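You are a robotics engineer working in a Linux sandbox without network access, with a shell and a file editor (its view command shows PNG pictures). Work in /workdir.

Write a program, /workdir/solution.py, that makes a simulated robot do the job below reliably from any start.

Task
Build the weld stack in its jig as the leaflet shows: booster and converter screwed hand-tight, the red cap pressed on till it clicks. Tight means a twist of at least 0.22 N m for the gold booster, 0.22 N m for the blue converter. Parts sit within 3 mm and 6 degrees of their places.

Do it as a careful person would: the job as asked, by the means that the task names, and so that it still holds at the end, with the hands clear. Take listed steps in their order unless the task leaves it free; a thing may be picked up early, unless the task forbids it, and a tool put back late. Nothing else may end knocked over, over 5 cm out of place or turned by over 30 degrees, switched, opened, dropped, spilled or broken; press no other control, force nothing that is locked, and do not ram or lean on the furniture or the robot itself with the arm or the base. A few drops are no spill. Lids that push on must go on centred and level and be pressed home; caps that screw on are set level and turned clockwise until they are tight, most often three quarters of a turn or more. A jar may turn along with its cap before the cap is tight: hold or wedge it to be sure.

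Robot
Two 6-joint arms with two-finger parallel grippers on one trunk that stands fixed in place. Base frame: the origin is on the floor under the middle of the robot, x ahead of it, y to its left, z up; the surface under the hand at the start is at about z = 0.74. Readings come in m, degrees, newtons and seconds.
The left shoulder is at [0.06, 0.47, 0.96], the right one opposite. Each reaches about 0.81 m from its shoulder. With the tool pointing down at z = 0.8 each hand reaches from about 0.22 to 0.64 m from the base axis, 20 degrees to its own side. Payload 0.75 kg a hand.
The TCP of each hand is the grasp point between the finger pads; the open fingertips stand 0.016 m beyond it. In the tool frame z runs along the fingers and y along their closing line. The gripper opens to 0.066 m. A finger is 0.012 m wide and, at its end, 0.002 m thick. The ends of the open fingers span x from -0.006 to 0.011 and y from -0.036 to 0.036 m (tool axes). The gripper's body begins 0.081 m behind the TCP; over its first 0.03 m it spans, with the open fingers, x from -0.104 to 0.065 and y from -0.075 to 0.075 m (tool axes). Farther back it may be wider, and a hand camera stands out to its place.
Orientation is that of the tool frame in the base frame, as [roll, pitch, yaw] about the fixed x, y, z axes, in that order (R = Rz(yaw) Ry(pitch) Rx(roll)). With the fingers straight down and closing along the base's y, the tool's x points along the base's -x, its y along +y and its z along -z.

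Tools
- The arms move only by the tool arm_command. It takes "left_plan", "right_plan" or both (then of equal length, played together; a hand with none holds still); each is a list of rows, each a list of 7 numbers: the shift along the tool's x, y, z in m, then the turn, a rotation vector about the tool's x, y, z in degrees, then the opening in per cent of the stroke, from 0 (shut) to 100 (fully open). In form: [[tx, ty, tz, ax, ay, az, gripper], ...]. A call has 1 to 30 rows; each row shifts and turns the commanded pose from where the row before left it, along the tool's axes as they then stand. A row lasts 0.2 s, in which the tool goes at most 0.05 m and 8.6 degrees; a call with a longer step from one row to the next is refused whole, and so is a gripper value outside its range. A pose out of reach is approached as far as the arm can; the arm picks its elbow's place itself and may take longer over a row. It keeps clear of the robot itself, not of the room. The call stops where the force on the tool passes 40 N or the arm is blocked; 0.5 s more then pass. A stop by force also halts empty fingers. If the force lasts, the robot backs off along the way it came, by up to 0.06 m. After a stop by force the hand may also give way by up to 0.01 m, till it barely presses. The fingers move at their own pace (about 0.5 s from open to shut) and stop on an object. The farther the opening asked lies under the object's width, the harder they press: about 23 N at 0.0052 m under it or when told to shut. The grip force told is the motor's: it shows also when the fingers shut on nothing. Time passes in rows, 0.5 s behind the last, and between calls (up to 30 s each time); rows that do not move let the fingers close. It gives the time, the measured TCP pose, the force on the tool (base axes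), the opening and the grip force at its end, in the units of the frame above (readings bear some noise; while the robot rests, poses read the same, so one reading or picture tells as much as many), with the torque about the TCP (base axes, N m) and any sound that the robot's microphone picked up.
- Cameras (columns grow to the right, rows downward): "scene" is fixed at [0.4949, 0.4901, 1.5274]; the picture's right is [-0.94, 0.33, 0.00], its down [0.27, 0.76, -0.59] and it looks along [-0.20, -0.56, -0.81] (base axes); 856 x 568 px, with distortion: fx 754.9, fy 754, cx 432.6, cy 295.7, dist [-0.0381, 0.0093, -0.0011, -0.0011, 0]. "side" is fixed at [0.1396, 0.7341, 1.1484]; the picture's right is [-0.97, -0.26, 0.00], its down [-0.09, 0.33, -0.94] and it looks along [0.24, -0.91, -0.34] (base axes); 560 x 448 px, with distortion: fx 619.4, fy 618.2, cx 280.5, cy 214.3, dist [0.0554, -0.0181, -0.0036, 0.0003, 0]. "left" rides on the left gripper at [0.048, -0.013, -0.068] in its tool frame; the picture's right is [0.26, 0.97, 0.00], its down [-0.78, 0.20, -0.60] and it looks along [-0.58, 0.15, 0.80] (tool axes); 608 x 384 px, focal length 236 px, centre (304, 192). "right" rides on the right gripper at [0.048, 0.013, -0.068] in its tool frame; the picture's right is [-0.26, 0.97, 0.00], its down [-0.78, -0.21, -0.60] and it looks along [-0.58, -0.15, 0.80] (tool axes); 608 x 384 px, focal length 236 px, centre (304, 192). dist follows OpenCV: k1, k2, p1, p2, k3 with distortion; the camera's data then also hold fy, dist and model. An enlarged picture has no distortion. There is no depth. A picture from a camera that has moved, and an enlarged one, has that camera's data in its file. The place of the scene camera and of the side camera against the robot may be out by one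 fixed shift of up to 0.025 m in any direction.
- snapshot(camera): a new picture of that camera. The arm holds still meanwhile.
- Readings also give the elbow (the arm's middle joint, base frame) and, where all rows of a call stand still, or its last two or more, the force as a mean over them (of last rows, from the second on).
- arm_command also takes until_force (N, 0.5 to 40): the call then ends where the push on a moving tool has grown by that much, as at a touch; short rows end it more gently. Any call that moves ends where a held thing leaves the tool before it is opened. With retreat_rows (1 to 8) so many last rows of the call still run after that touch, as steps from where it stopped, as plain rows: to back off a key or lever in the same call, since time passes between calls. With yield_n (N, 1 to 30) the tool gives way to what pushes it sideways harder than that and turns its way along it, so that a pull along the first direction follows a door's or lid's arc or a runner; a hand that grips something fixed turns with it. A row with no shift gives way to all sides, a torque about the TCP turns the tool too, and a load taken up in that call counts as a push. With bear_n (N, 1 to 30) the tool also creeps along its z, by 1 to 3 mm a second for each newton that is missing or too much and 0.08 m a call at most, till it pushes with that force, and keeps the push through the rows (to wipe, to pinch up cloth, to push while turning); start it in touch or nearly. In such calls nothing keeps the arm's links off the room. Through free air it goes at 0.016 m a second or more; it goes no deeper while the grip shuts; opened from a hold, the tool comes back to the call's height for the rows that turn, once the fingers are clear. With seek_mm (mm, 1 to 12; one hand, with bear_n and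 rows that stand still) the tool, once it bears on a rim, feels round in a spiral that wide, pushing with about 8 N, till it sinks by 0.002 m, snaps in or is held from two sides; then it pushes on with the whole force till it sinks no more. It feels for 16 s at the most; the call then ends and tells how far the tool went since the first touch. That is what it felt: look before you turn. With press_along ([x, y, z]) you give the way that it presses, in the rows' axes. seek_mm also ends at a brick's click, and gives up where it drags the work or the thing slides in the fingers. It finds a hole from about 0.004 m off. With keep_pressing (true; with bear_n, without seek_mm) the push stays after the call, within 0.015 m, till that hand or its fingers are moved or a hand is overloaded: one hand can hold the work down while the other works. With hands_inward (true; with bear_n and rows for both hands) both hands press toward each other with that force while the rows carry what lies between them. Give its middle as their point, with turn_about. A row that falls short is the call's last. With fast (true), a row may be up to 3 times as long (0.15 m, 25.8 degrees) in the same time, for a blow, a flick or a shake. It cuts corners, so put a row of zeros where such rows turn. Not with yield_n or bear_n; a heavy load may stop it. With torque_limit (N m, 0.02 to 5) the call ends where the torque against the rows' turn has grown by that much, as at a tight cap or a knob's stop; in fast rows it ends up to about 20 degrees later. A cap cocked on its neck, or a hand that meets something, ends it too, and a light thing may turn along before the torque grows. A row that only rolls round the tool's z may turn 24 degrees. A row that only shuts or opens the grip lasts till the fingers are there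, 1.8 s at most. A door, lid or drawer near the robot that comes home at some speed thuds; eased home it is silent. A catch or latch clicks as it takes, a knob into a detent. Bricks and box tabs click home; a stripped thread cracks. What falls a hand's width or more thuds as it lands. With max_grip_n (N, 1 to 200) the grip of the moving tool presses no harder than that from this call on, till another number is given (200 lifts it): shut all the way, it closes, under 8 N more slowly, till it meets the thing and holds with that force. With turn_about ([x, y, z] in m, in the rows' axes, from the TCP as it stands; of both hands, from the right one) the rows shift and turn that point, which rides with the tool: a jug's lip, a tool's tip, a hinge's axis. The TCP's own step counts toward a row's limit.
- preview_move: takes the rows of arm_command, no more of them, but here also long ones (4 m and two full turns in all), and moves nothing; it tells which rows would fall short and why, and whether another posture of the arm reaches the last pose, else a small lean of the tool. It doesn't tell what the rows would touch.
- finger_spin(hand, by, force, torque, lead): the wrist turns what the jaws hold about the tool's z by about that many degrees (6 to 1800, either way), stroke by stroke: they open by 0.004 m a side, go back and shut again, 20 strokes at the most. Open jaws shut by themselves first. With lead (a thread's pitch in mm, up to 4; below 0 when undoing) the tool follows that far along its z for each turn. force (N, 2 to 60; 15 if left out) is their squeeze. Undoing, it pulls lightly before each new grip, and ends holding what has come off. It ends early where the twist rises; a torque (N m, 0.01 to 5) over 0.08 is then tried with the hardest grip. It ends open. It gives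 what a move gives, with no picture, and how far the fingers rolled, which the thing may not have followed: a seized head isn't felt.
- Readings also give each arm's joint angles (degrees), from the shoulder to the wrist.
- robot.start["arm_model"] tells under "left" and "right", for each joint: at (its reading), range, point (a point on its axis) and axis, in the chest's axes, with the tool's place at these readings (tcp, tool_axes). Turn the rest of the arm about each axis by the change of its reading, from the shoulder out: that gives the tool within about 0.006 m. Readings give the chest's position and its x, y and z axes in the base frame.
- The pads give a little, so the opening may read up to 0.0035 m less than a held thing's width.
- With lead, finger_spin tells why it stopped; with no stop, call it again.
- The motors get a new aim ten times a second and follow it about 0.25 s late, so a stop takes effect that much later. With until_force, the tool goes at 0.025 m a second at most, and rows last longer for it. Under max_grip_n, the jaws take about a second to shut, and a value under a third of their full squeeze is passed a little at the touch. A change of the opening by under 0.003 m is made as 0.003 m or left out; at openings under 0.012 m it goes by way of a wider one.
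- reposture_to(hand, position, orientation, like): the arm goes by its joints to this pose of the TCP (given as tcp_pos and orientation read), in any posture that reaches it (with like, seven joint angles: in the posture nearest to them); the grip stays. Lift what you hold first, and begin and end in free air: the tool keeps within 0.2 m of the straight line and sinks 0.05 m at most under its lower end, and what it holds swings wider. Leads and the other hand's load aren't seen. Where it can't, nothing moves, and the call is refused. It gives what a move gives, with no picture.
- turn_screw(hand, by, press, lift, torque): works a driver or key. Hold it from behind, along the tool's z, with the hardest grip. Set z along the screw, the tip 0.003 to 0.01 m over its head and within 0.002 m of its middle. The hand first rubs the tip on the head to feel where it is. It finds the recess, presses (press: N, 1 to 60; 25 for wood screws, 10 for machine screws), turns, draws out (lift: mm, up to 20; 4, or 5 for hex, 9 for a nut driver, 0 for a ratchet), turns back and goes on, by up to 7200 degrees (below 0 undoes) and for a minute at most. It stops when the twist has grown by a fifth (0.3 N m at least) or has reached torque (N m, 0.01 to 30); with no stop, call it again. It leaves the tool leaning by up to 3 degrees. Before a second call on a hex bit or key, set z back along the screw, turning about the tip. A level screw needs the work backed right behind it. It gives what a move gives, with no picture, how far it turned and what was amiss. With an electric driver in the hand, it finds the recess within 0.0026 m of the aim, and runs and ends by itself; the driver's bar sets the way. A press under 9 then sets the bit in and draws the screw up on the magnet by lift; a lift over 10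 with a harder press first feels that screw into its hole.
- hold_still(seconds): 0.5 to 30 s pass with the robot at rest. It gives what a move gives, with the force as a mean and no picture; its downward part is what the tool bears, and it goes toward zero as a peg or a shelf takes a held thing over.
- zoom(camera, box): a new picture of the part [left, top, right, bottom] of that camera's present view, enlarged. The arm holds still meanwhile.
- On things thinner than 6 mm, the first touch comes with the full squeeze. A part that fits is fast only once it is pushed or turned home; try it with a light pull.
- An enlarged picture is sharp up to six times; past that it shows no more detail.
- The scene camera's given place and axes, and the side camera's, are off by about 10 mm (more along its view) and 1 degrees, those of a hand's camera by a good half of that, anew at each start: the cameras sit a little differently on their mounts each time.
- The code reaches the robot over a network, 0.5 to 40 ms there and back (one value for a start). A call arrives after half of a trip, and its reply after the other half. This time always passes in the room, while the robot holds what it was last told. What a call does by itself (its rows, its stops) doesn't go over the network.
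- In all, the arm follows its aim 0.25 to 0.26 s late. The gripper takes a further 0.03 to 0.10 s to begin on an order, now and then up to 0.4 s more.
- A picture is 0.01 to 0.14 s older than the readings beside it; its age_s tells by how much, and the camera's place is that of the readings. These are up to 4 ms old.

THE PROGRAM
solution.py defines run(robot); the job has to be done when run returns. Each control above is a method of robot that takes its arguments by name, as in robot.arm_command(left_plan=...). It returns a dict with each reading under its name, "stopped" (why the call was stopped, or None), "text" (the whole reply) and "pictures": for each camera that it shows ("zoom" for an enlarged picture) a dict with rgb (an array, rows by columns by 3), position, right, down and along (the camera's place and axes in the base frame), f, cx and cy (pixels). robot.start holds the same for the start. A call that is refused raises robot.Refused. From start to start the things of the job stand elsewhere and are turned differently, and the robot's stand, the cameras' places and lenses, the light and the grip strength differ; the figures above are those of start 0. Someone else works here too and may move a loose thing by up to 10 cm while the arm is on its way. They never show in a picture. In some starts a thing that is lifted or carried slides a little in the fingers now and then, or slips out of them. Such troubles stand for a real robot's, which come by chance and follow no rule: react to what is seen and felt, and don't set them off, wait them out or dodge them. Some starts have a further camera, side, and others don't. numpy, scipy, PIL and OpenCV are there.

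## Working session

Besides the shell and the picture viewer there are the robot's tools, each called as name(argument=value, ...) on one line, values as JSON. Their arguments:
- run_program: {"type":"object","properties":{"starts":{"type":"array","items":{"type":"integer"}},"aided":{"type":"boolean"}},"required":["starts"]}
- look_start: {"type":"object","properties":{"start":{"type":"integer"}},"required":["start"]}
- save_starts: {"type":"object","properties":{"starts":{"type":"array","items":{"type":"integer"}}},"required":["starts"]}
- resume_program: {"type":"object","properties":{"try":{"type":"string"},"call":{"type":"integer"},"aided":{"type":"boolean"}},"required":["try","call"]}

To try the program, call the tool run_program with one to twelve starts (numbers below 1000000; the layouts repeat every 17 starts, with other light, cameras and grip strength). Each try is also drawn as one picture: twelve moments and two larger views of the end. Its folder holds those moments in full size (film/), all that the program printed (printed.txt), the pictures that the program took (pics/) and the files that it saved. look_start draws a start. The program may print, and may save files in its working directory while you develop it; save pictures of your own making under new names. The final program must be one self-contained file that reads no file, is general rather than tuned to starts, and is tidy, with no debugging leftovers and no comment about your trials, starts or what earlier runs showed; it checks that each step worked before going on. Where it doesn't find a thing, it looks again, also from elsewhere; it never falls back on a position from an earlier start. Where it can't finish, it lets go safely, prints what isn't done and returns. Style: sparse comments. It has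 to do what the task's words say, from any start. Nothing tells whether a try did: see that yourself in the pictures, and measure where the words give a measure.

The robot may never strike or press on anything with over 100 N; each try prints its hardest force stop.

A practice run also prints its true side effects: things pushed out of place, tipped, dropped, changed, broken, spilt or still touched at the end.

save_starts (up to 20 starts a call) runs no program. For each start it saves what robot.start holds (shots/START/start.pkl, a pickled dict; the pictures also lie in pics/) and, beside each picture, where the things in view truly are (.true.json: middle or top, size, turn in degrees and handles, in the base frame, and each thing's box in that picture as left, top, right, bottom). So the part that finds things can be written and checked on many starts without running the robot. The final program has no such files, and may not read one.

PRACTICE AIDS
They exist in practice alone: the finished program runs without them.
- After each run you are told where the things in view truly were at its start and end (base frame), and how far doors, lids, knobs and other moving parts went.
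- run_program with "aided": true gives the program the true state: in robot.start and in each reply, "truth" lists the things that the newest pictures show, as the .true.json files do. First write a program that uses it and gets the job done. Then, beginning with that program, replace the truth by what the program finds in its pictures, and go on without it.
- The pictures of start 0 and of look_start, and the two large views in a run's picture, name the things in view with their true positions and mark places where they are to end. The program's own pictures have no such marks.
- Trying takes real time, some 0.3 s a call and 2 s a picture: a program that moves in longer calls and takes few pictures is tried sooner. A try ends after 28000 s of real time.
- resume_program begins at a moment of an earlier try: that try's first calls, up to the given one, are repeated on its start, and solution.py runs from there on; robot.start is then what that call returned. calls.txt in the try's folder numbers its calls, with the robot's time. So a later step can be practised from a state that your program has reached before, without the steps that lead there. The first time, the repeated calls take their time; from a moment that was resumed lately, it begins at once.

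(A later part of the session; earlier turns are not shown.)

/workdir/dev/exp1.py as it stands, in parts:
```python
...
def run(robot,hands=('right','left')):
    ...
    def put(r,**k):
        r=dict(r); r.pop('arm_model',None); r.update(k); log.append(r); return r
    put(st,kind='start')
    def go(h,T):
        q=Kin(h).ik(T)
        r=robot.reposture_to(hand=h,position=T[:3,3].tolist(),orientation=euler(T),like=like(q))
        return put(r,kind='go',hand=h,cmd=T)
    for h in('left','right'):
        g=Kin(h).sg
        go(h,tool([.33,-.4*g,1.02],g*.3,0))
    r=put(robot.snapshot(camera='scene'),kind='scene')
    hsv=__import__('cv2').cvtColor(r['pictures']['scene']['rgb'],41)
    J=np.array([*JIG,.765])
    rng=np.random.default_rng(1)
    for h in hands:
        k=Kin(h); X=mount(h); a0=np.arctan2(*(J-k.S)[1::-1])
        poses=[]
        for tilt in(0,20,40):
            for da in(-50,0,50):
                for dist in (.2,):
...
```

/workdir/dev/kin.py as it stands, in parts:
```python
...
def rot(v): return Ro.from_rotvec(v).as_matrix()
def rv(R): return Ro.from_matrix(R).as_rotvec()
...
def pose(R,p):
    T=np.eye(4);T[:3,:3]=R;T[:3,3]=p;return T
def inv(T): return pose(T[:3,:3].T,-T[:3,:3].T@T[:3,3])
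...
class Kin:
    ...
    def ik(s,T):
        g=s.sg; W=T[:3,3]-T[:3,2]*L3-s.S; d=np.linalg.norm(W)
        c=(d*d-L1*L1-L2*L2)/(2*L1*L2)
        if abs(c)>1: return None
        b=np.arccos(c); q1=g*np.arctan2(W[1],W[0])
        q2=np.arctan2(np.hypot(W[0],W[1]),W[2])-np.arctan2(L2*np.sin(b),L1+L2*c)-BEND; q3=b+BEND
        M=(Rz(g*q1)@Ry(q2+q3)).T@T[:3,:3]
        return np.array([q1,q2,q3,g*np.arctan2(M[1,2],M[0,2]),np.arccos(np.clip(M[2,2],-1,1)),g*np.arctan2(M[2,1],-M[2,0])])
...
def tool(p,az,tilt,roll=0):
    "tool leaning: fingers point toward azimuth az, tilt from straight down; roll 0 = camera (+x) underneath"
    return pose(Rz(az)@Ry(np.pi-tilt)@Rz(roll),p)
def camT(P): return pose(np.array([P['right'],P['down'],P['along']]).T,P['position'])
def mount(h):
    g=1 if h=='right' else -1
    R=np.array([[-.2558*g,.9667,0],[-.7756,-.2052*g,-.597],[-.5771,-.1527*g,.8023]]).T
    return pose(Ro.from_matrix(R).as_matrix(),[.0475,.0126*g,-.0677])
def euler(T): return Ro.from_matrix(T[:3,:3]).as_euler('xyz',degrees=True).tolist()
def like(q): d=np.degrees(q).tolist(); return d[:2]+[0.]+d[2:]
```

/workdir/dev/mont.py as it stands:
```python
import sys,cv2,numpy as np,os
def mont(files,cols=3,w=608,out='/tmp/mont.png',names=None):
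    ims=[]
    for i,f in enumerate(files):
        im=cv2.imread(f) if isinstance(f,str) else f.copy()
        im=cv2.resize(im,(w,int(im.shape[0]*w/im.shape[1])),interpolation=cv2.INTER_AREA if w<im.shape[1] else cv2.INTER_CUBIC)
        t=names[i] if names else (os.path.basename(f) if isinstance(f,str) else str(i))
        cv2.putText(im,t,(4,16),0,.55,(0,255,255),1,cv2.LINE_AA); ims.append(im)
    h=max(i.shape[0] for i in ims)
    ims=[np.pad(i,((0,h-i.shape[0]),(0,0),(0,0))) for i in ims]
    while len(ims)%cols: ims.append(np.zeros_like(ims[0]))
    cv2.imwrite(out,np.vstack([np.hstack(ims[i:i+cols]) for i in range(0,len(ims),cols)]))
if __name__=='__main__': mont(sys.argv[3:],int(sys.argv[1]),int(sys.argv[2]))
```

View /tmp/mont.png

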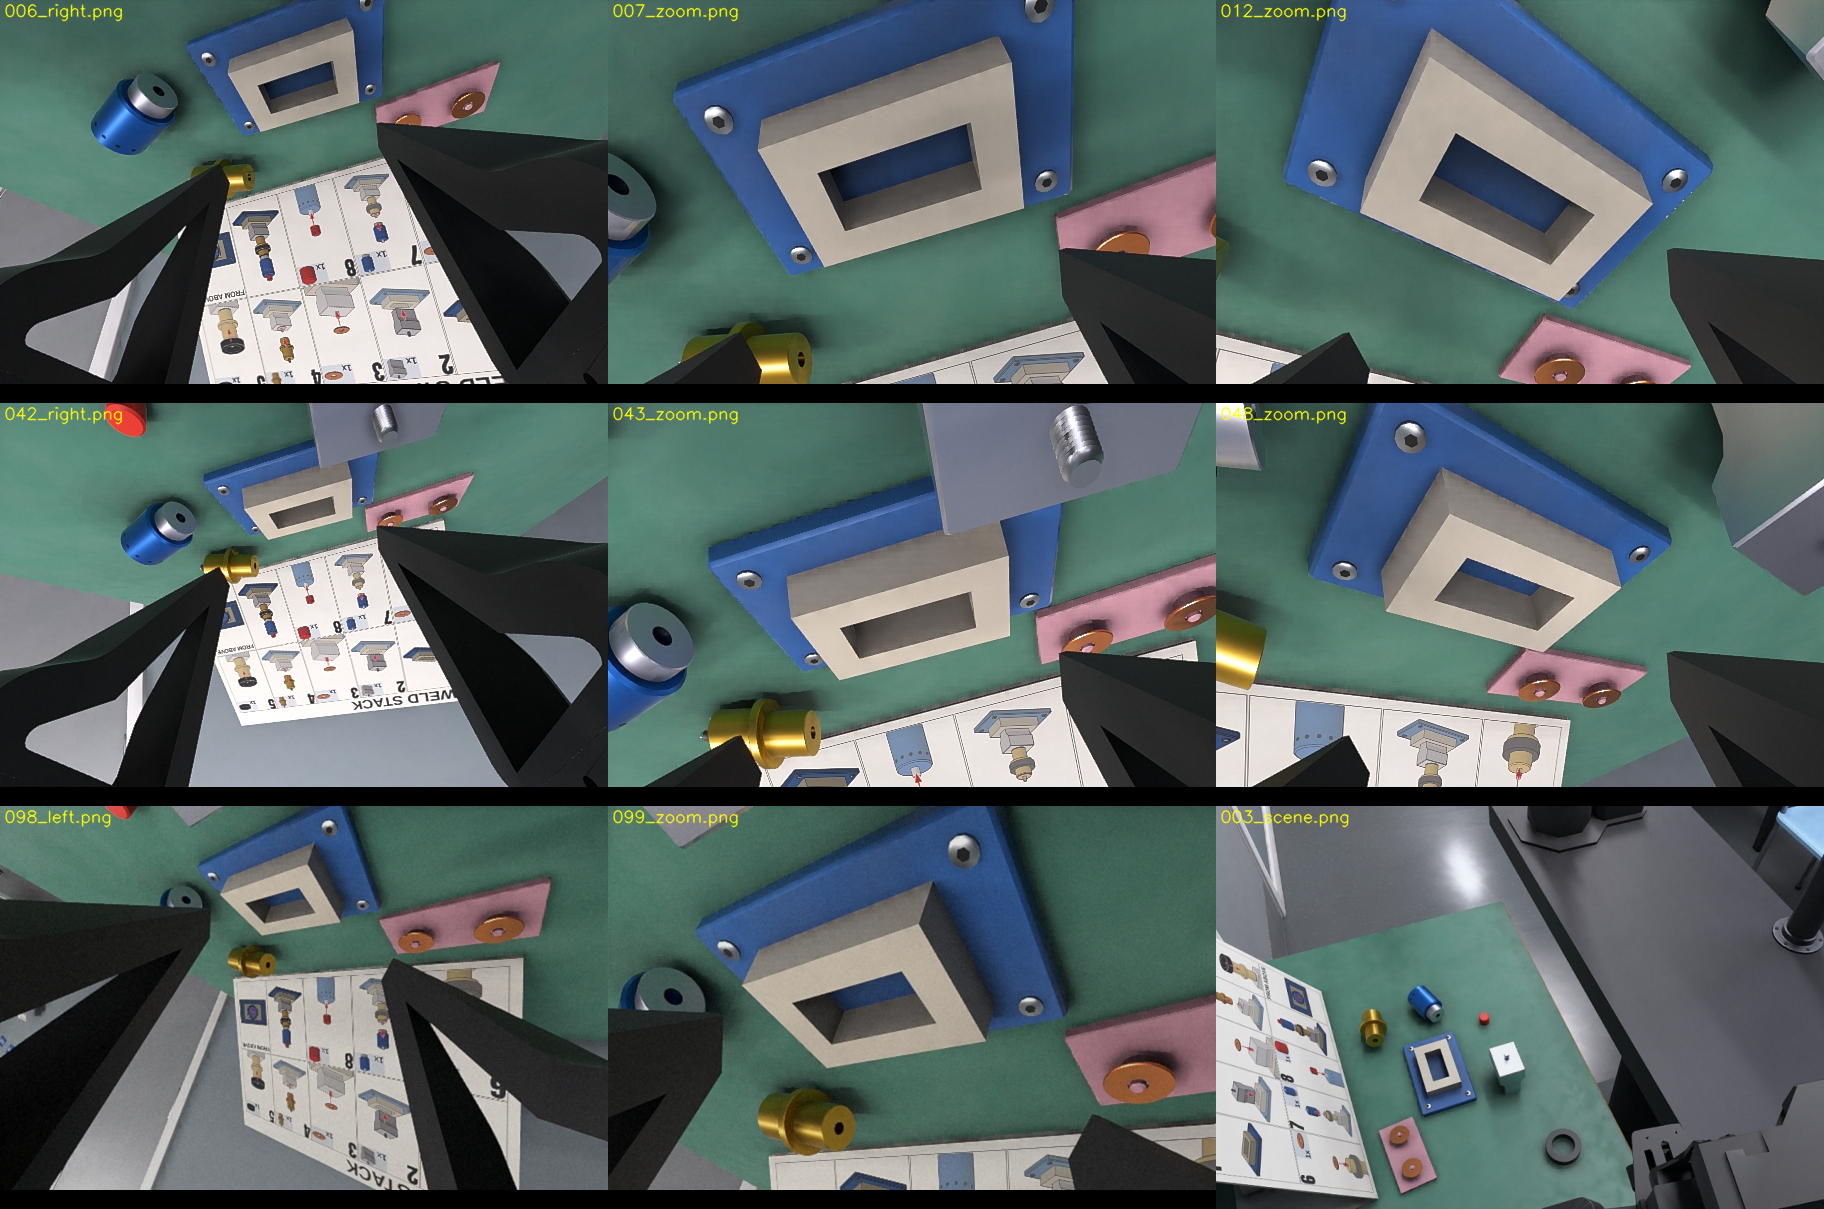

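```bash
cd /workdir; cat > dev/exp2.py <<'E'
from kin import *; import pickle, cv2
def proj(P,X):
    x=(np.asarray(X)-P['position']); x=np.array([x@P['right'],x@P['down'],x@P['along']])
    K=np.array([[P['f'],0,P['cx']],[0,P.get('fy',P['f']),P['cy']],[0,0,1]])
    return cv2.projectPoints(x[None],np.zeros(3),np.zeros(3),K,np.array(P.get('dist',[0]*5),float))[0].ravel()
def run(robot):
    log=[]; st=robot.start
    def go(h,T): return robot.reposture_to(hand=h,position=T[:3,3].tolist(),orientation=euler(T),like=like(Kin(h).ik(T)))
    for h in('left','right'):
        g=Kin(h).sg; go(h,tool([.2,-.55*g+.0,1.1],g*-.3,0))
    for cam in('scene','side'):
        r=robot.snapshot(camera=cam); log.append(dict(r,cam=cam,name='all')); P=r['pictures'][cam]; H,W=P['rgb'].shape[:2]
        for t in r['truth']:
            if t['name']=='leaflet': continue
            if 'box' in t: b=t['box']; u,v=(b[0]+b[2])/2,(b[1]+b[3])/2
            else: u,v=proj(P,t['centre'])
            w=W/(4.5 if t['name']!='washer holder' else 3.5)/2; h=w*H/W
            u=np.clip(u,w,W-w);v=np.clip(v,h,H-h)
            z=robot.zoom(camera=cam,box=[int(u-w),int(v-h),int(u+w),int(v+h)]); log.append(dict(z,cam=cam,name=t['name'],thing=t))
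    pickle.dump(log,open('log.pkl','wb'))
E
cat > solution.py <<'E'
import sys; sys.path.insert(0,'/workdir/dev')
from exp2 import run
E
```

```text
(no output)
```

run_program(starts=[0,14], aided=true)

```text
start 0: the program ran to its end; ended at 6 s after 18 calls; force stops 0; side effects: none; picture: runs/005_start0/film.png
truly, at the start (base frame, m): silver horn middle [0.361, 0.04, 0.778], turned 89.0 degrees; copper washer middle [0.545, 0.14, 0.756], turned -84.0 degrees; black mounting ring middle [0.323, 0.185, 0.747], turned 24.0 degrees; copper washer middle [0.551, 0.082, 0.756], turned -84.0 degrees; gold booster middle [0.548, -0.131, 0.761], turned -93.0 degrees; blue converter middle [0.45, -0.147, 0.761], turned 111.0 degrees; red dust cap middle [0.361, -0.085, 0.748], turned 89.0 degrees; washer holder middle [0.548, 0.111, 0.749], turned -84.0 degrees; leaflet middle [0.71, -0.041, 0.873], turned -87.0 degrees
truly, at the end (base frame, m): silver horn middle [0.361, 0.04, 0.778], turned 89.0 degrees; copper washer middle [0.545, 0.14, 0.756], turned -84.0 degrees; black mounting ring middle [0.323, 0.185, 0.747], turned 24.0 degrees; copper washer middle [0.551, 0.082, 0.756], turned -84.0 degrees; gold booster middle [0.548, -0.131, 0.761], turned -93.0 degrees; blue converter middle [0.45, -0.147, 0.761], turned 111.0 degrees; red dust cap middle [0.361, -0.085, 0.748], turned 89.0 degrees

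start 14: the program ran to its end; ended at 5 s after 18 calls; force stops 0; side effects: none; picture: runs/005_start14/film.png
truly, at the start (base frame, m): silver horn middle [0.33, -0.057, 0.778], turned 50.0 degrees; copper washer middle [0.465, 0.253, 0.756], turned -126.0 degrees; black mounting ring middle [0.335, 0.049, 0.747], turned 98.0 degrees; copper washer middle [0.431, 0.206, 0.756], turned -126.0 degrees; gold booster middle [0.289, -0.282, 0.761], turned -139.0 degrees; blue converter middle [0.575, -0.101, 0.761], turned -95.0 degrees; red dust cap middle [0.557, 0.096, 0.748], turned -77.0 degrees; washer holder middle [0.448, 0.23, 0.749], turned -126.0 degrees
truly, at the end (base frame, m): silver horn middle [0.33, -0.057, 0.778], turned 50.0 degrees; copper washer middle [0.465, 0.253, 0.756], turned -126.0 degrees; black mounting ring middle [0.335, 0.049, 0.747], turned 98.0 degrees; copper washer middle [0.431, 0.206, 0.756], turned -126.0 degrees; gold booster middle [0.289, -0.282, 0.761], turned -139.0 degrees; blue converter middle [0.575, -0.101, 0.761], turned -95.0 degrees; red dust cap middle [0.557, 0.096, 0.748], turned -77.0 degrees
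```

```bash
cd /workdir; ls runs; cat > /tmp/m.py <<'E'
import sys; sys.path.insert(0,'/workdir/dev')
from mont import *; import pickle,glob
ims=[];n=[]
for d in sorted(glob.glob('/workdir/runs/*'))[-2:]:
    log=pickle.load(open(d+'/log.pkl','rb'))
    for r in log:
        if r['name'] in('silver horn','gold booster','blue converter'):
            ims.append(r['pictures']['zoom']['rgb'][:,:,::-1]); n.append(r['cam']+' '+r['name'])
mont(ims,3,640,names=n)
E
python3 /tmp/m.py
```

```text
002_start0
003_start0
004_start0
005_start0
005_start14
```

View /tmp/mont.png

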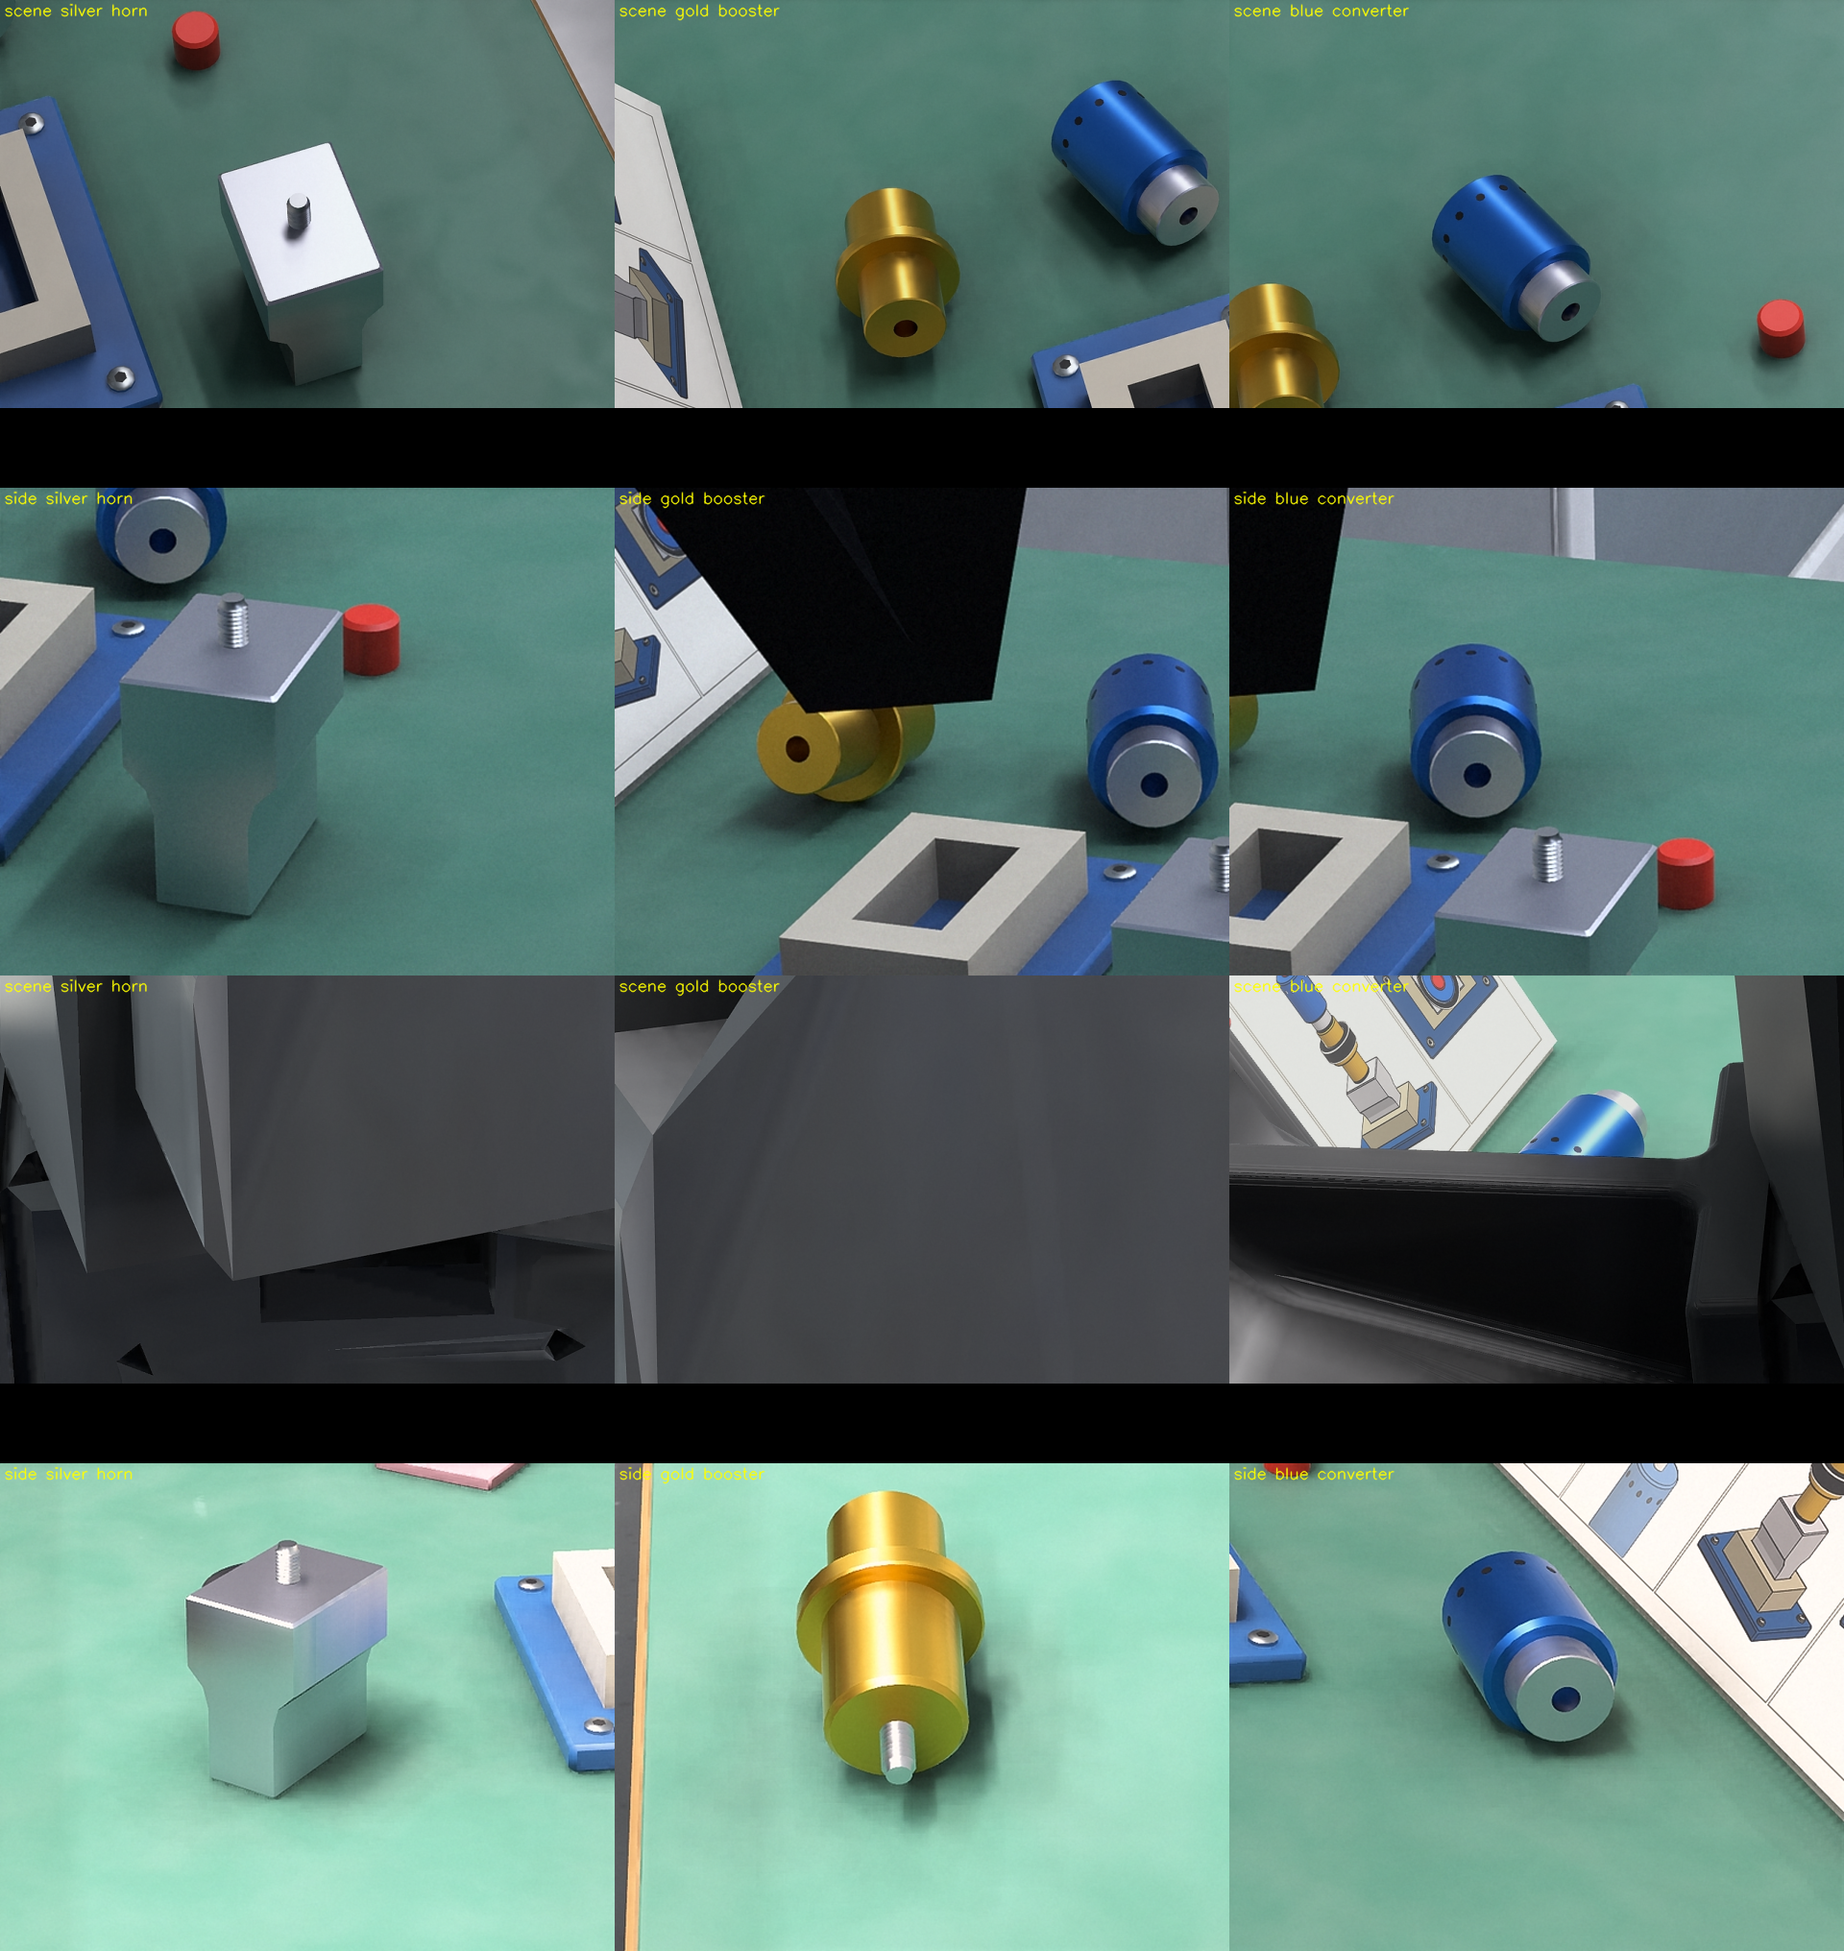

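```bash
cd /workdir; cat > dev/vis.py <<'E'
import numpy as np, cv2
from kin import *
def expm(x): return pose(rot(x[3:]),x[:3])
def logm(T): return np.r_[T[:3,3],rv(T[:3,:3])]
def app(T,P): return P@T[:3,:3].T+T[:3,3]
def unit(v): return v/np.linalg.norm(v,axis=-1,keepdims=True)

class Lathe:
    "profile (r,z) in mm, counter-clockwise: from the bottom outwards and up"
    def __init__(s,prof,at=(0,0),skip=()):
        s.p=np.array(prof,float)/1000; s.at=np.r_[at,0]/1000; s.skip=skip
        d=np.roll(s.p,-1,0)-s.p; s.n=unit(np.c_[d[:,1],-d[:,0]])
    def edges(s,eye,n=48):
        eye=eye-s.at; P=[];T=[];I=[]
        a=np.arange(n)*2*np.pi/n; c=np.c_[np.cos(a),np.sin(a),0*a]; t=np.c_[-c[:,1],c[:,0],0*a]; Z=np.array([0,0,1.])
        rho,phi=np.hypot(*eye[:2]),np.arctan2(eye[1],eye[0]); u=np.linspace(.08,.92,n//4)[:,None]
        for i,(r,z) in enumerate(s.p):
            if r>0 and i not in s.skip:
                X=c*r+Z*z; f=[((c*m[0]+Z*m[1])*(eye-X)).sum(1)>0 for m in(s.n[i-1],s.n[i])]
                P.append(X);T.append(t);I.append(f[0]|f[1])
            r2,z2=s.p[(i+1)%len(s.p)]; m=s.n[i]
            if m[0]>.9 and abs(z2-z)>.003:
                k=(m[0]*r-m[1]*(eye[2]-z))/(m[0]*rho+1e-12)
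                for g in(1,-1):
                    b=phi+g*np.arccos(np.clip(k,-1,1)); e=np.array([np.cos(b),np.sin(b),0])
                    A,B=e*r+Z*z,e*r2+Z*z2
                    P.append(A+u*(B-A));T.append(np.tile(unit(B-A),(len(u),1)));I.append(np.full(len(u),abs(k)<1))
        return np.vstack(P)+s.at,np.vstack(T),np.hstack(I)
    def inside(s,X):
        r=np.hypot(X[...,0]-s.at[0],X[...,1]-s.at[1]);z=X[...,2]; o=np.zeros(r.shape,bool)
        for (r1,z1),(r2,z2) in zip(s.p,np.roll(s.p,-1,0)):
            if z1!=z2: o^=((z1>z)!=(z2>z))&(r<r1+(z-z1)*(r2-r1)/(z2-z1))
        return o
class Block:
    "rectangular sections (half x, half y, z) in mm, counter-clockwise like a lathe profile"
    def __init__(s,prof,skip=()):
        s.p=np.array(prof,float)/1000; s.skip=skip
        d=np.roll(s.p,-1,0)-s.p; s.n=[unit(np.c_[d[:,2],-d[:,k]]+1e-15) for k in(0,1)]
    def edges(s,eye,n=48):
        P=[];T=[];I=[]; E=np.eye(3); u=np.linspace(-.88,.88,n//3)[:,None]; w=np.linspace(.15,.85,n//8)[:,None]
        def nrm(i,k,g): return E[k]*g*s.n[k][i][0]+E[2]*s.n[k][i][1]
        for i,p in enumerate(s.p):
            if p[0]==0: continue
            for k in(0,1):
                for g in(1,-1):
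                    if i in s.skip: continue
                    X=E[k]*g*p[k]+E[2]*p[2]+u*E[1-k]*p[1-k]
                    P.append(X);T.append(np.tile(E[1-k],(len(u),1)));I.append(((eye-X)@nrm(i-1,k,g)>0)|((eye-X)@nrm(i,k,g)>0))
            p2=s.p[(i+1)%len(s.p)]
            if p2[0]>0 and abs(p2[2]-p[2])>.004:
                for g in((1,1,1),(1,-1,1),(-1,1,1),(-1,-1,1)):
                    X=(p+w*(p2-p))*g
                    P.append(X);T.append(np.tile(unit((p2-p)*g),(len(w),1)));I.append(((eye-X)@nrm(i,0,g[0])>0)|((eye-X)@nrm(i,1,g[1])>0))
        return np.vstack(P),np.vstack(T),np.hstack(I)
    def inside(s,X):
        x,y,z=abs(X[...,0]),abs(X[...,1]),X[...,2]; o=np.zeros(z.shape,bool)
        for a,b in zip(s.p,np.roll(s.p,-1,0)):
            if a[2]!=b[2]:
                t=(z-a[2])/(b[2]-a[2]); o^=((a[2]>z)!=(b[2]>z))&(x<a[0]+t*(b[0]-a[0]))&(y<a[1]+t*(b[1]-a[1]))
        return o
def edges(model,eye,n=48):
    e=[m.edges(eye,n) for m in model]
    return [np.concatenate([x[k] for x in e]) for k in range(3)]
STEPS=np.r_[np.arange(.0012,.02,.0012),np.arange(.02,.16,.003)]
def hidden(P,eye,solids):
    "solids: (model, transform from P's frame into the model's)"
    d=eye-P; L=np.linalg.norm(d,axis=1); d=d/L[:,None]
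    X=(P+d*0)[:,None]+d[:,None]*STEPS[None,:,None]; h=np.zeros(len(P),bool)
    for model,T in solids:
        Y=X if T is None else app(T,X)
        for m in model: h|=(m.inside(Y)&(STEPS<L[:,None])).any(1)
    return h
class View:
    def __init__(s,P):
        s.rgb=P['rgb']; s.f,s.c=P['f'],np.array([P['cx'],P['cy']])-.5; s.T=camT(P)
        s.im=cv2.GaussianBlur(s.rgb.astype(np.float32),(0,0),.8); s.size=np.array(s.rgb.shape[1::-1]); s.mask=None
    def px(s,X): return X[...,:2]/np.maximum(X[...,2:],1e-4)*s.f+s.c
    def ray(s,uv): uv=(np.asarray(uv,float)-s.c)/s.f; return np.concatenate([uv,np.ones(uv.shape[:-1]+(1,))],-1)
    def sample(s,uv): return cv2.remap(s.im,uv[...,0].astype(np.float32),uv[...,1].astype(np.float32),cv2.INTER_LINEAR,borderMode=cv2.BORDER_REPLICATE)
def peaks(v,uv,nn,reach,keep=4):
    t=np.c_[-nn[:,1],nn[:,0]]; R=int(np.ceil(reach))+2; o=np.arange(-R,R+1.)
    line=uv[:,None]+nn[:,None]*o[None,:,None]
    prof=np.mean([v.sample(line+t[:,None]*k) for k in(-2.5,0,2.5)],0)
    g=np.linalg.norm(prof[:,2:]-prof[:,:-2],axis=2)/2
    a,b,c=g[:,:-2],g[:,1:-1],g[:,2:]
    mag=np.where((b>=a)&(b>c),b,0); off=o[2:-2]+.5*(a-c)/np.minimum(a-2*b+c,-1e-6)
    if v.mask is not None:
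        L=np.clip(np.round(line[:,2:-2]).astype(int),0,v.size-1); mag[v.mask[L[...,1],L[...,0]]]=0
    i=np.argsort(-mag,1)[:,:keep]
    return np.take_along_axis(off,i,1),np.take_along_axis(mag,i,1)
def match(v,model,T,reach,others=(),n=48):
    "edge samples of the model at T (object -> camera) and the picture's edges near them"
    eye=inv(T)[:3,3]; P,D,ok=edges(model,eye,n); X=app(T,P); uv=v.px(X)
    ok&=(X[:,2]>.01)&(uv>4).all(1)&(uv<v.size-5).all(1)
    if v.mask is not None:
        L=np.clip(np.round(uv).astype(int),0,v.size-1); ok&=~v.mask[L[:,1],L[:,0]]
    i=np.flatnonzero(ok)
    i=i[~hidden(P[i],eye,[(model,None)]+[(m,inv(To)@T) for m,To in others])]
    t=v.px(X[i]+D[i]@T[:3,:3].T*1e-4)-uv[i]; t=t/(np.linalg.norm(t,axis=1,keepdims=True)+1e-9); nn=np.c_[t[:,1],-t[:,0]]
    if len(i)==0: return dict(i=i,P=P[i],uv=uv[i],nn=nn,off=np.zeros((0,4)),mag=np.zeros((0,4)),eye=eye)
    off,mag=peaks(v,uv[i],nn,reach)
    return dict(i=i,P=P[i],uv=uv[i],nn=nn,off=off,mag=mag,eye=eye)
def weigh(m,d,sig,m0=4.):
    r=m['off']-d[:,None]; w=m['mag']**2/(m['mag']**2+m0**2)*np.exp(-.5*np.minimum((r/sig)**2,80))
    tot=w.sum(1); return (w*r).sum(1)/(tot+1e-12),tot/(tot+.15)
def jacobian(v,m,T):
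    X=app(T,m['P']); nn=m['nn']; z=X[:,2:]
    g=np.c_[nn,-(nn*X[:,:2]).sum(1,keepdims=True)/z]*v.f/z@T[:3,:3]
    return ((v.px(X)-m['uv'])*nn).sum(1),np.c_[g,np.cross(m['P'],g)]
def fit(v,model,T0,cov,reach,others=(),start=None,floor=.7,n=48):
    "pose T0*expm(x), x ~ N(0,cov); returns pose, information, share of edges found"
    L=np.linalg.inv(cov); T=T0 if start is None else start; sig=reach/2
    while True:
        m=match(v,model,T,max(2.5*sig,3),others,n)
        if len(m['i'])<8: return T,np.zeros((6,6)),0.,m
        for _ in range(6):
            d,J=jacobian(v,m,T); r,w=weigh(m,d,sig); W=w/(2*sig)**2
            H=J.T@(J*W[:,None]); T=T@expm(np.linalg.solve(H+L,J.T@(W*r)-L@logm(inv(T0)@T)))
        if sig<=floor: break
        sig=max(sig*.6,floor)
    d,_=jacobian(v,m,T); r,w=weigh(m,d,sig); m['w']=w; m['r']=r; m['now']=v.px(app(T,m['P']))
    return T,H,w.mean(),m
def draw(v,ms,k=1):
    im=cv2.resize(np.ascontiguousarray(v.rgb[:,:,::-1]),None,fx=k,fy=k,interpolation=cv2.INTER_CUBIC)
    for m in ms:
        for p,w in zip(m.get('now',m['uv']),m.get('w',np.ones(len(m['uv'])))):
            cv2.circle(im,tuple(np.round(((p+.5)*k-.5)*8).astype(int).tolist()),8,(255,0,255) if w<.5 else (0,255,0),-1,cv2.LINE_AA,3)
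    return im
def sd(t,r): return np.diag(np.r_[np.broadcast_to(t,3)/1000,np.radians(np.broadcast_to(r,3))]**2)
E
cat > /tmp/m.py <<'E'
import sys; sys.path.insert(0,'/workdir/dev')
from vis import *; import pickle
from scipy.optimize import least_squares
log=pickle.load(open('/workdir/runs/004_start0/log.pkl','rb'))
z=[r for r in log if r['kind']=='zoom'][0]; v=View(z['pictures']['zoom'])
uv=np.array([(150,148),(404,62),(416,207),(217,267),(210,172),(361,123),(374,189),(235,231),(152,120),(393,37),(67,100),(67,87),(110,121),(438,181),(192,256),(432,7)])
def pts(p):
    a,b,h,c,d,h1,e,f,sx,sy=p
    return np.array([(-b,-a,h),(-b,a,h),(b,a,h),(b,-a,h),(-d,-c,h),(-d,c,h),(d,c,h),(d,-c,h),(-b,-a,h1),(-b,a,h1),(-f,-e,h1),(-f,-e,0),(-sy,-sx,h1+1),(sy,sx,h1+1),(sy,-sx,h1+1),(-sy,sx,h1+1)])/1000
T0=inv(v.T)@pose(np.eye(3),[.465,-.012,.74])
def res(x): return np.r_[(v.px(app(T0@expm(x[:6]),pts(x[6:])))-uv).ravel(),(x[9]-29)*10]
s=least_squares(res,np.r_[np.zeros(6),45,28,28,29,13,8,65,45,55,35]); print(s.x,s.fun.round(1)); print(np.degrees(s.x[3:6]))
E
python3 /tmp/m.py
```

```text
[ 0.0033 -0.0148 -0.0078 -0.047   0.036  -0.0085 44.9948 28.6924 27.5903 29.0004 13.7594  8.5819 69.7248 44.4768 59.0427 33.4597] [-0.7  0.8  0.4 -0.3 -0.7  0.7 -1.2 -0.7 -0.5  0.4  1.7 -0.6 -0.8 -0.1  1.9 -0.7  0.3  0.4 -1.5 -0.6 -1.8 -0.6  1.9  0.6  0.5  0.5 -0.5  1.  -0.  -0.4  0.9 -0.3  0. ]
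[-2.6953  2.0635 -0.4864]
```

```bash
cd /workdir; cat >> dev/vis.py <<'E'
def shifts(v,model,T,span,others=(),count=3,blur=2.):
    "picture shifts at which the model's edges meet edges of the same direction"
    m=match(v,model,T,1,others)
    if len(m['i'])<8: return m,[]
    g=cv2.GaussianBlur(v.im,(0,0),blur); gx=cv2.Sobel(g,cv2.CV_32F,1,0)/8; gy=cv2.Sobel(g,cv2.CV_32F,0,1)/8
    a,b,c=(gx*gx).sum(2),(gx*gy).sum(2),(gy*gy).sum(2); k=1/(a+c+(6/blur)**2)
    A,B=(a-c)*k,2*b*k
    if v.mask is not None: A[v.mask]=0;B[v.mask]=0
    S=int(span); A=np.pad(A,S);B=np.pad(B,S); sc=np.zeros((2*S+1,2*S+1),np.float32)
    for (x,y),(nx,ny) in zip(np.round(m['uv']).astype(int),m['nn']):
        sc+=A[y:y+2*S+1,x:x+2*S+1]*np.float32(nx*nx-ny*ny)+B[y:y+2*S+1,x:x+2*S+1]*np.float32(2*nx*ny)
    out=[]
    for _ in range(count):
        y,x=np.unravel_index(sc.argmax(),sc.shape); out.append(np.array([x-S,y-S],float)); cv2.circle(sc,(int(x),int(y)),int(4*blur),-1e9,-1)
    return m,out
def locate(v,model,T0,cov,span,others=(),reach=8,count=3,floor=.7,blur=2.):
    m,sh=shifts(v,model,T0,span,others,count,blur); best=None; L=np.linalg.inv(cov)
    if not sh: return T0,np.zeros((6,6)),0.,m
    for s in sh:
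        T=T0
        for _ in range(3):
            d,J=jacobian(v,m,T); T=T@expm(np.linalg.solve(J.T@J/100+L,J.T@(m['nn']@s-d)/100-L@logm(inv(T0)@T)))
        r=fit(v,model,T0,cov,reach,others,T,floor)
        if best is None or r[2]>best[2]: best=r
    return best
def camcov(T,t,r):
    "covariance in the object's frame of a camera that is off by t mm and r degrees"
    Ti=inv(T); R,p=Ti[:3,:3],Ti[:3,3]; A=np.block([[R,np.cross(p,R.T).T],[np.zeros((3,3)),R]])
    return A@sd(t,r)@A.T
def bundle(obs,make,p0,iters=6,reach=(4,3,2,1.5,1,1),prior=1.):
    "obs: [view, T]; refine shape and poses"
    p=np.array(p0,float); n=len(p)
    for sig in reach:
        H=np.eye(n)/prior**2*.01; b=-(p-p0)/prior**2*.01; model=make(p)
        for o in obs:
            v=o[0]; cov=o[2] if len(o)>2 else sd(20,20); oth=o[3] if len(o)>3 else ()
            T,_,q,m=fit(v,model,o[1],cov,sig*2,oth,floor=sig); o[1]=T
            if q==0: continue
            d,J=jacobian(v,m,T); Js=[]
            for k in range(n):
                pp=p.copy();pp[k]+=.01; P2=edges(make(pp),m['eye'])[0][m['i']]; P1=edges(model,m['eye'])[0][m['i']]
                Js.append(((v.px(app(T,P2))-v.px(app(T,P1)))*m['nn']).sum(1)/.01)
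            Js=np.array(Js).T; W=m['w']/(2*sig)**2; A=J.T@(J*W[:,None])+np.linalg.inv(cov); B=J.T@(Js*W[:,None])
            H+=Js.T@(Js*W[:,None])-B.T@np.linalg.solve(A,B); b+=Js.T@(W*m['r'])-B.T@np.linalg.solve(A,J.T@(W*m['r']))
        p=p+np.linalg.solve(H,b)
    return p,np.sqrt(np.diag(np.linalg.inv(H)))
E
cat > /tmp/m.py <<'E'
import sys,time; sys.path.insert(0,'/workdir/dev')
from vis import *; import pickle; from mont import mont
log=pickle.load(open('/workdir/runs/004_start0/log.pkl','rb'))
def make(p):
    a,b,h,c,d,h1,e,f,sx,sy,sr=p; e=70.
    return [Block([(0,0,0),(e,f,0),(e,f,h1-1),(e-1,f-1,h1),(0,0,h1)],skip=(2,3)),Block([(c,d,h1),(a,b,h1),(a,b,h),(c,d,h)])]+[Lathe([(0,h1),(sr,h1),(sr-.5,h1+1),(0,h1+2)],(i*sx,j*sy),skip=(2,)) for i in(1,-1) for j in(1,-1)]
p0=np.array([45,28.7,27.6,29,13.8,8.6,70,44.5,59,33.5,5])
J0=pose(Rz(np.pi/2),[.465,-.012,.74]); obs=[]
for z in log:
    if z['kind']!='zoom': continue
    v=View(z['pictures']['zoom']); T0=inv(v.T)@J0; t=time.time()
    T,H,q,m=locate(v,make(p0),T0,camcov(T0,8,3),60,reach=16); print(round(q,2),round(time.time()-t,2),logm(inv(T0)@T)); obs.append([v,T])
p,s=bundle(obs,make,p0); p,s=bundle(obs,make,p); print(p,s)
ims=[]
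for v,T in obs:
    r=fit(v,make(p),T,sd(10,10),3); ims.append(draw(v,[r[3]])); print(r[2],end=' ')
mont(ims[::3][:6],3,608)
pickle.dump([o[1] for o in obs],open('/tmp/jigT.pkl','wb'))
E
python3 /tmp/m.py
```

```text
0.77 0.13 [-0.0147 -0.0031 -0.0072  0.0328  0.0411 -0.0003]
0.8 0.12 [-0.0084 -0.0024 -0.0088  0.0383  0.0402  0.0092]
0.8 0.12 [-0.0081 -0.0023 -0.0088  0.0357  0.0402  0.0089]
0.79 0.11 [-0.0088 -0.002  -0.0089  0.0397  0.042   0.0099]
0.8 0.12 [-0.0082 -0.0017 -0.0088  0.0377  0.0394  0.0101]
0.8 0.11 [-0.0089 -0.0018 -0.0088  0.0404  0.0418  0.0102]
0.8 0.1 [-0.0027  0.0021 -0.0064  0.0345  0.0257  0.019 ]
0.67 0.12 [-0.0183 -0.0128 -0.0038  0.0099  0.0407 -0.0166]
0.71 0.12 [-0.0079 -0.0053 -0.0126  0.0322  0.0468  0.0007]
0.73 0.11 [ 0.0064  0.0047 -0.0018  0.0204 -0.0014  0.0289]
0.78 0.1 [ 0.0089 -0.0067 -0.0062 -0.0977 -0.0146 -0.0898]
0.77 0.12 [ 0.0022  0.0035  0.0006 -0.0773 -0.042  -0.1125]
0.76 0.12 [ 0.0015  0.0038  0.0011 -0.0786 -0.041  -0.1136]
0.77 0.12 [ 0.0033  0.0013  0.0001 -0.0838 -0.0444 -0.1088]
0.77 0.12 [ 0.0022  0.0024  0.0008 -0.0796 -0.0424 -0.1108]
0.76 0.12 [ 0.0033  0.0016  0.0005 -0.0811 -0.0467 -0.1091]
0.78 0.12 [-0.0054  0.0015  0.0041 -0.0608 -0.053  -0.1064]
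0.72 0.11 [ 0.0107  0.0024 -0.0149 -0.1029 -0.0262 -0.0878]
0.72 0.12 [-0.0032  0.0117  0.0005 -0.0844 -0.0615 -0.1125]
0.71 0.12 [-0.0162  0.0051  0.0065 -0.0568 -0.0653 -0.1158]
[45.2431 28.8576 29.4347 29.1678 13.7729  9.6197 70.     45.991  59.4585 33.7872  4.9215] [ 0.0621  0.0474  0.2341  0.0492  0.0352  0.2335 10.      0.089   0.0734  0.0521  0.0229]
0.8112553071449213 0.8112864607110613 0.7977396450989815 0.8112111090745543 0.8070524381804589 0.8093183911988943 0.8167985874884005 0.7090351600529418 0.7713226191036515 0.7905125875937723 0.811264328512647 0.8151330041720324 0.8162256984079089 0.8148136962883433 0.8136510111626674 0.8168044429026363 0.8049007519295399 0.7854684808817857 0.766635872435631 0.7679131259661648 
```

View /tmp/mont.png

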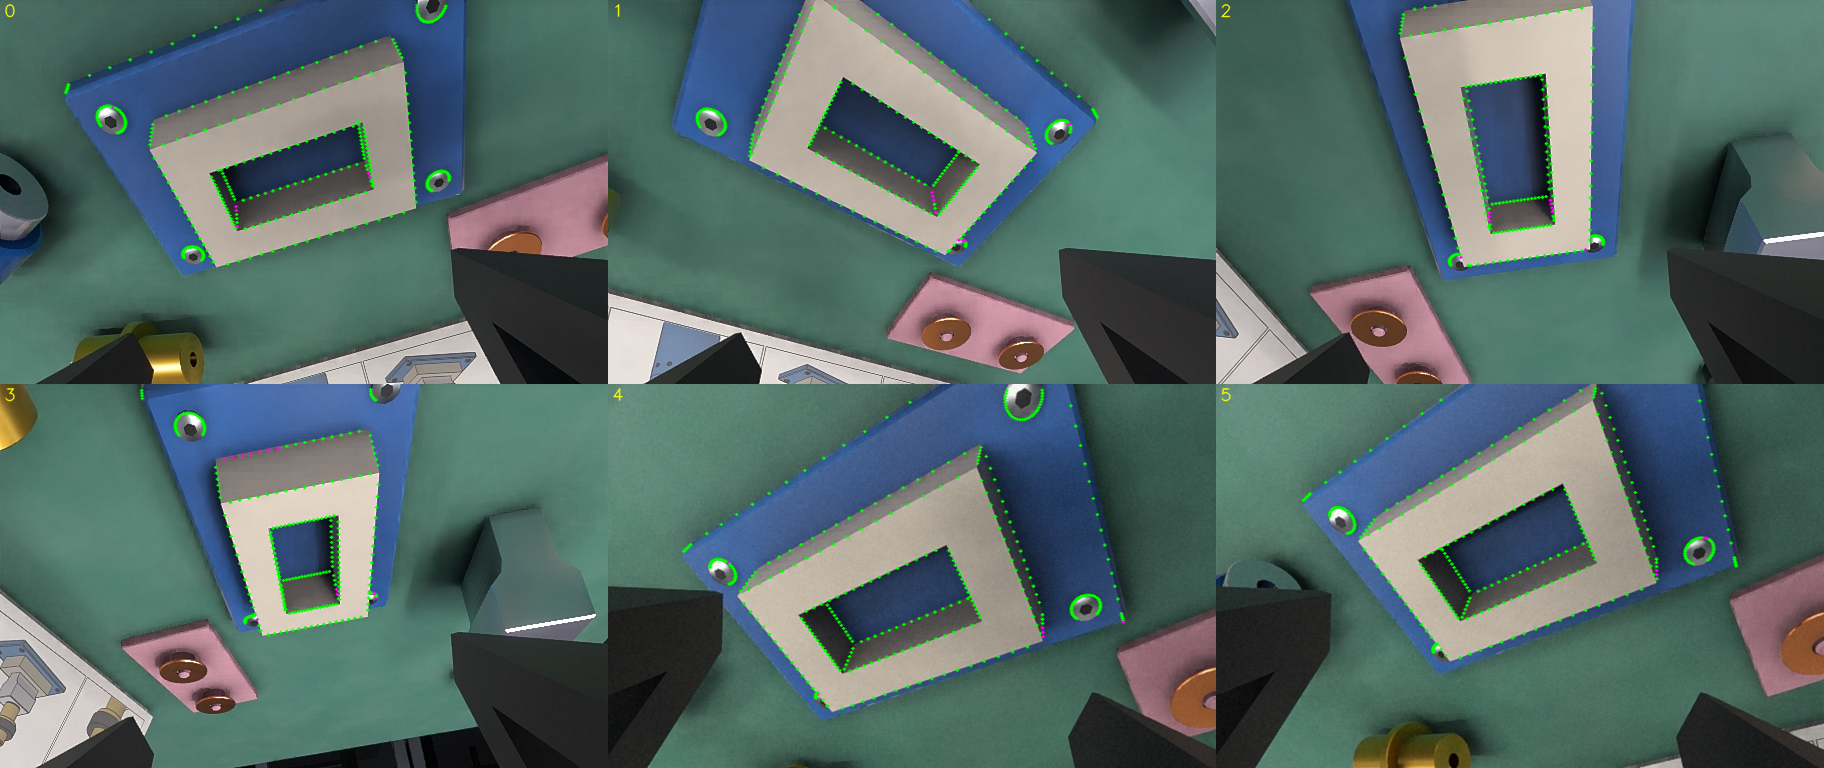

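```bash
cd /workdir; cat > dev/exp3.py <<'E'
from kin import *; import pickle,os
JIGS={0:(.465,-.012),8:(.462,-.162),4:(.515,.038),7:(.415,-.012)}
def run(robot,hands=('right','left')):
    log=[]; st=robot.start; sn=int(os.getcwd().split('start')[-1])%17
    def put(r,**k):
        r=dict(r); r.pop('arm_model',None); r.update(k); log.append(r); return r
    put(st,kind='start')
    def go(h,T):
        q=Kin(h).ik(T)
        r=robot.reposture_to(hand=h,position=T[:3,3].tolist(),orientation=euler(T),like=like(q))
        return put(r,kind='go',hand=h,cmd=T)
    def park(h): g=Kin(h).sg; go(h,tool([.33,-.45*g,1.02],g*.1,0))
    for h in('left','right'): park(h)
    J=np.array([*JIGS[sn],.765])
    rng=np.random.default_rng(sn)
    for h in hands:
        k=Kin(h); X=mount(h); a0=np.arctan2(*(J-k.S)[1::-1]); poses=[]
        while len(poses)<36:
            R=tool([0,0,0],a0+rng.uniform(-1.5,1.5),np.radians(rng.uniform(-10,50)),rng.uniform(-1.2,1.2) if rng.random()<.4 else 0)
            d=np.array([rng.uniform(-.4,.4),rng.uniform(-.55,-.3),1]);d/=np.linalg.norm(d); dist=rng.uniform(.2,.42)
            T=R.copy();T[:3,3]=J-(R@X@np.r_[d*dist,1])[:3]; q=k.ik(T)
            if q is None or q[2]<.4 or q[4]<.35 or abs(q[3])>1.5 or abs(q[5])>2.6: continue
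            cam=(T@X)[:3,3]
            if T[2,3]<.89 or T[2,3]>1.05 or cam[2]<.9 or T[0,3]>.5 or cam[0]>.53 or cam[0]<.2: continue
            poses.append((T,q,d,dist))
        seq=[poses.pop()]
        while poses:
            i=np.argmin([np.abs(p[1]-seq[-1][1]).max() for p in poses]); seq.append(poses.pop(i))
        for T,q,d,dist in seq:
            try: r=go(h,T)
            except robot.Refused as e: print('refused',e); continue
            r2=put(robot.hold_still(seconds=1),kind='hold',hand=h,cmd=T)
            w=min(304,.125/dist*236*1.15+15); hh=w*384/608; u,v=304+236*d[0]/d[2],192+236*d[1]/d[2]
            u=np.clip(u,w,608-w);v=np.clip(v,hh,384-hh)
            put(robot.zoom(camera=h,box=[int(u-w),int(v-hh),int(u+w),int(v+hh)]),kind='zoom',hand=h,read=r2,cmd=T)
        go(h,tool([.3,-.2*k.sg,.9],-k.sg*.3,-.3))
        for g in(100,70,45,20,0):
            r2=robot.arm_command(**{h+'_plan':[[0,0,0,0,0,0,g]]*3})
            put(robot.snapshot(camera=h),kind='fing',hand=h,read=r2); print(g,r2[h+'_opening'],r2[h+'_grasp_force'])
            put(robot.zoom(camera=h,box=[170,90,440,260]),kind='fingz',hand=h,read=r2)
        robot.arm_command(**{h+'_plan':[[0,0,0,0,0,0,100]]*3})
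        park(h)
    pickle.dump(log,open('log.pkl','wb'))
E
cat > solution.py <<'E'
import sys; sys.path.insert(0,'/workdir/dev')
from exp3 import run
E
```

```text
(no output)
```

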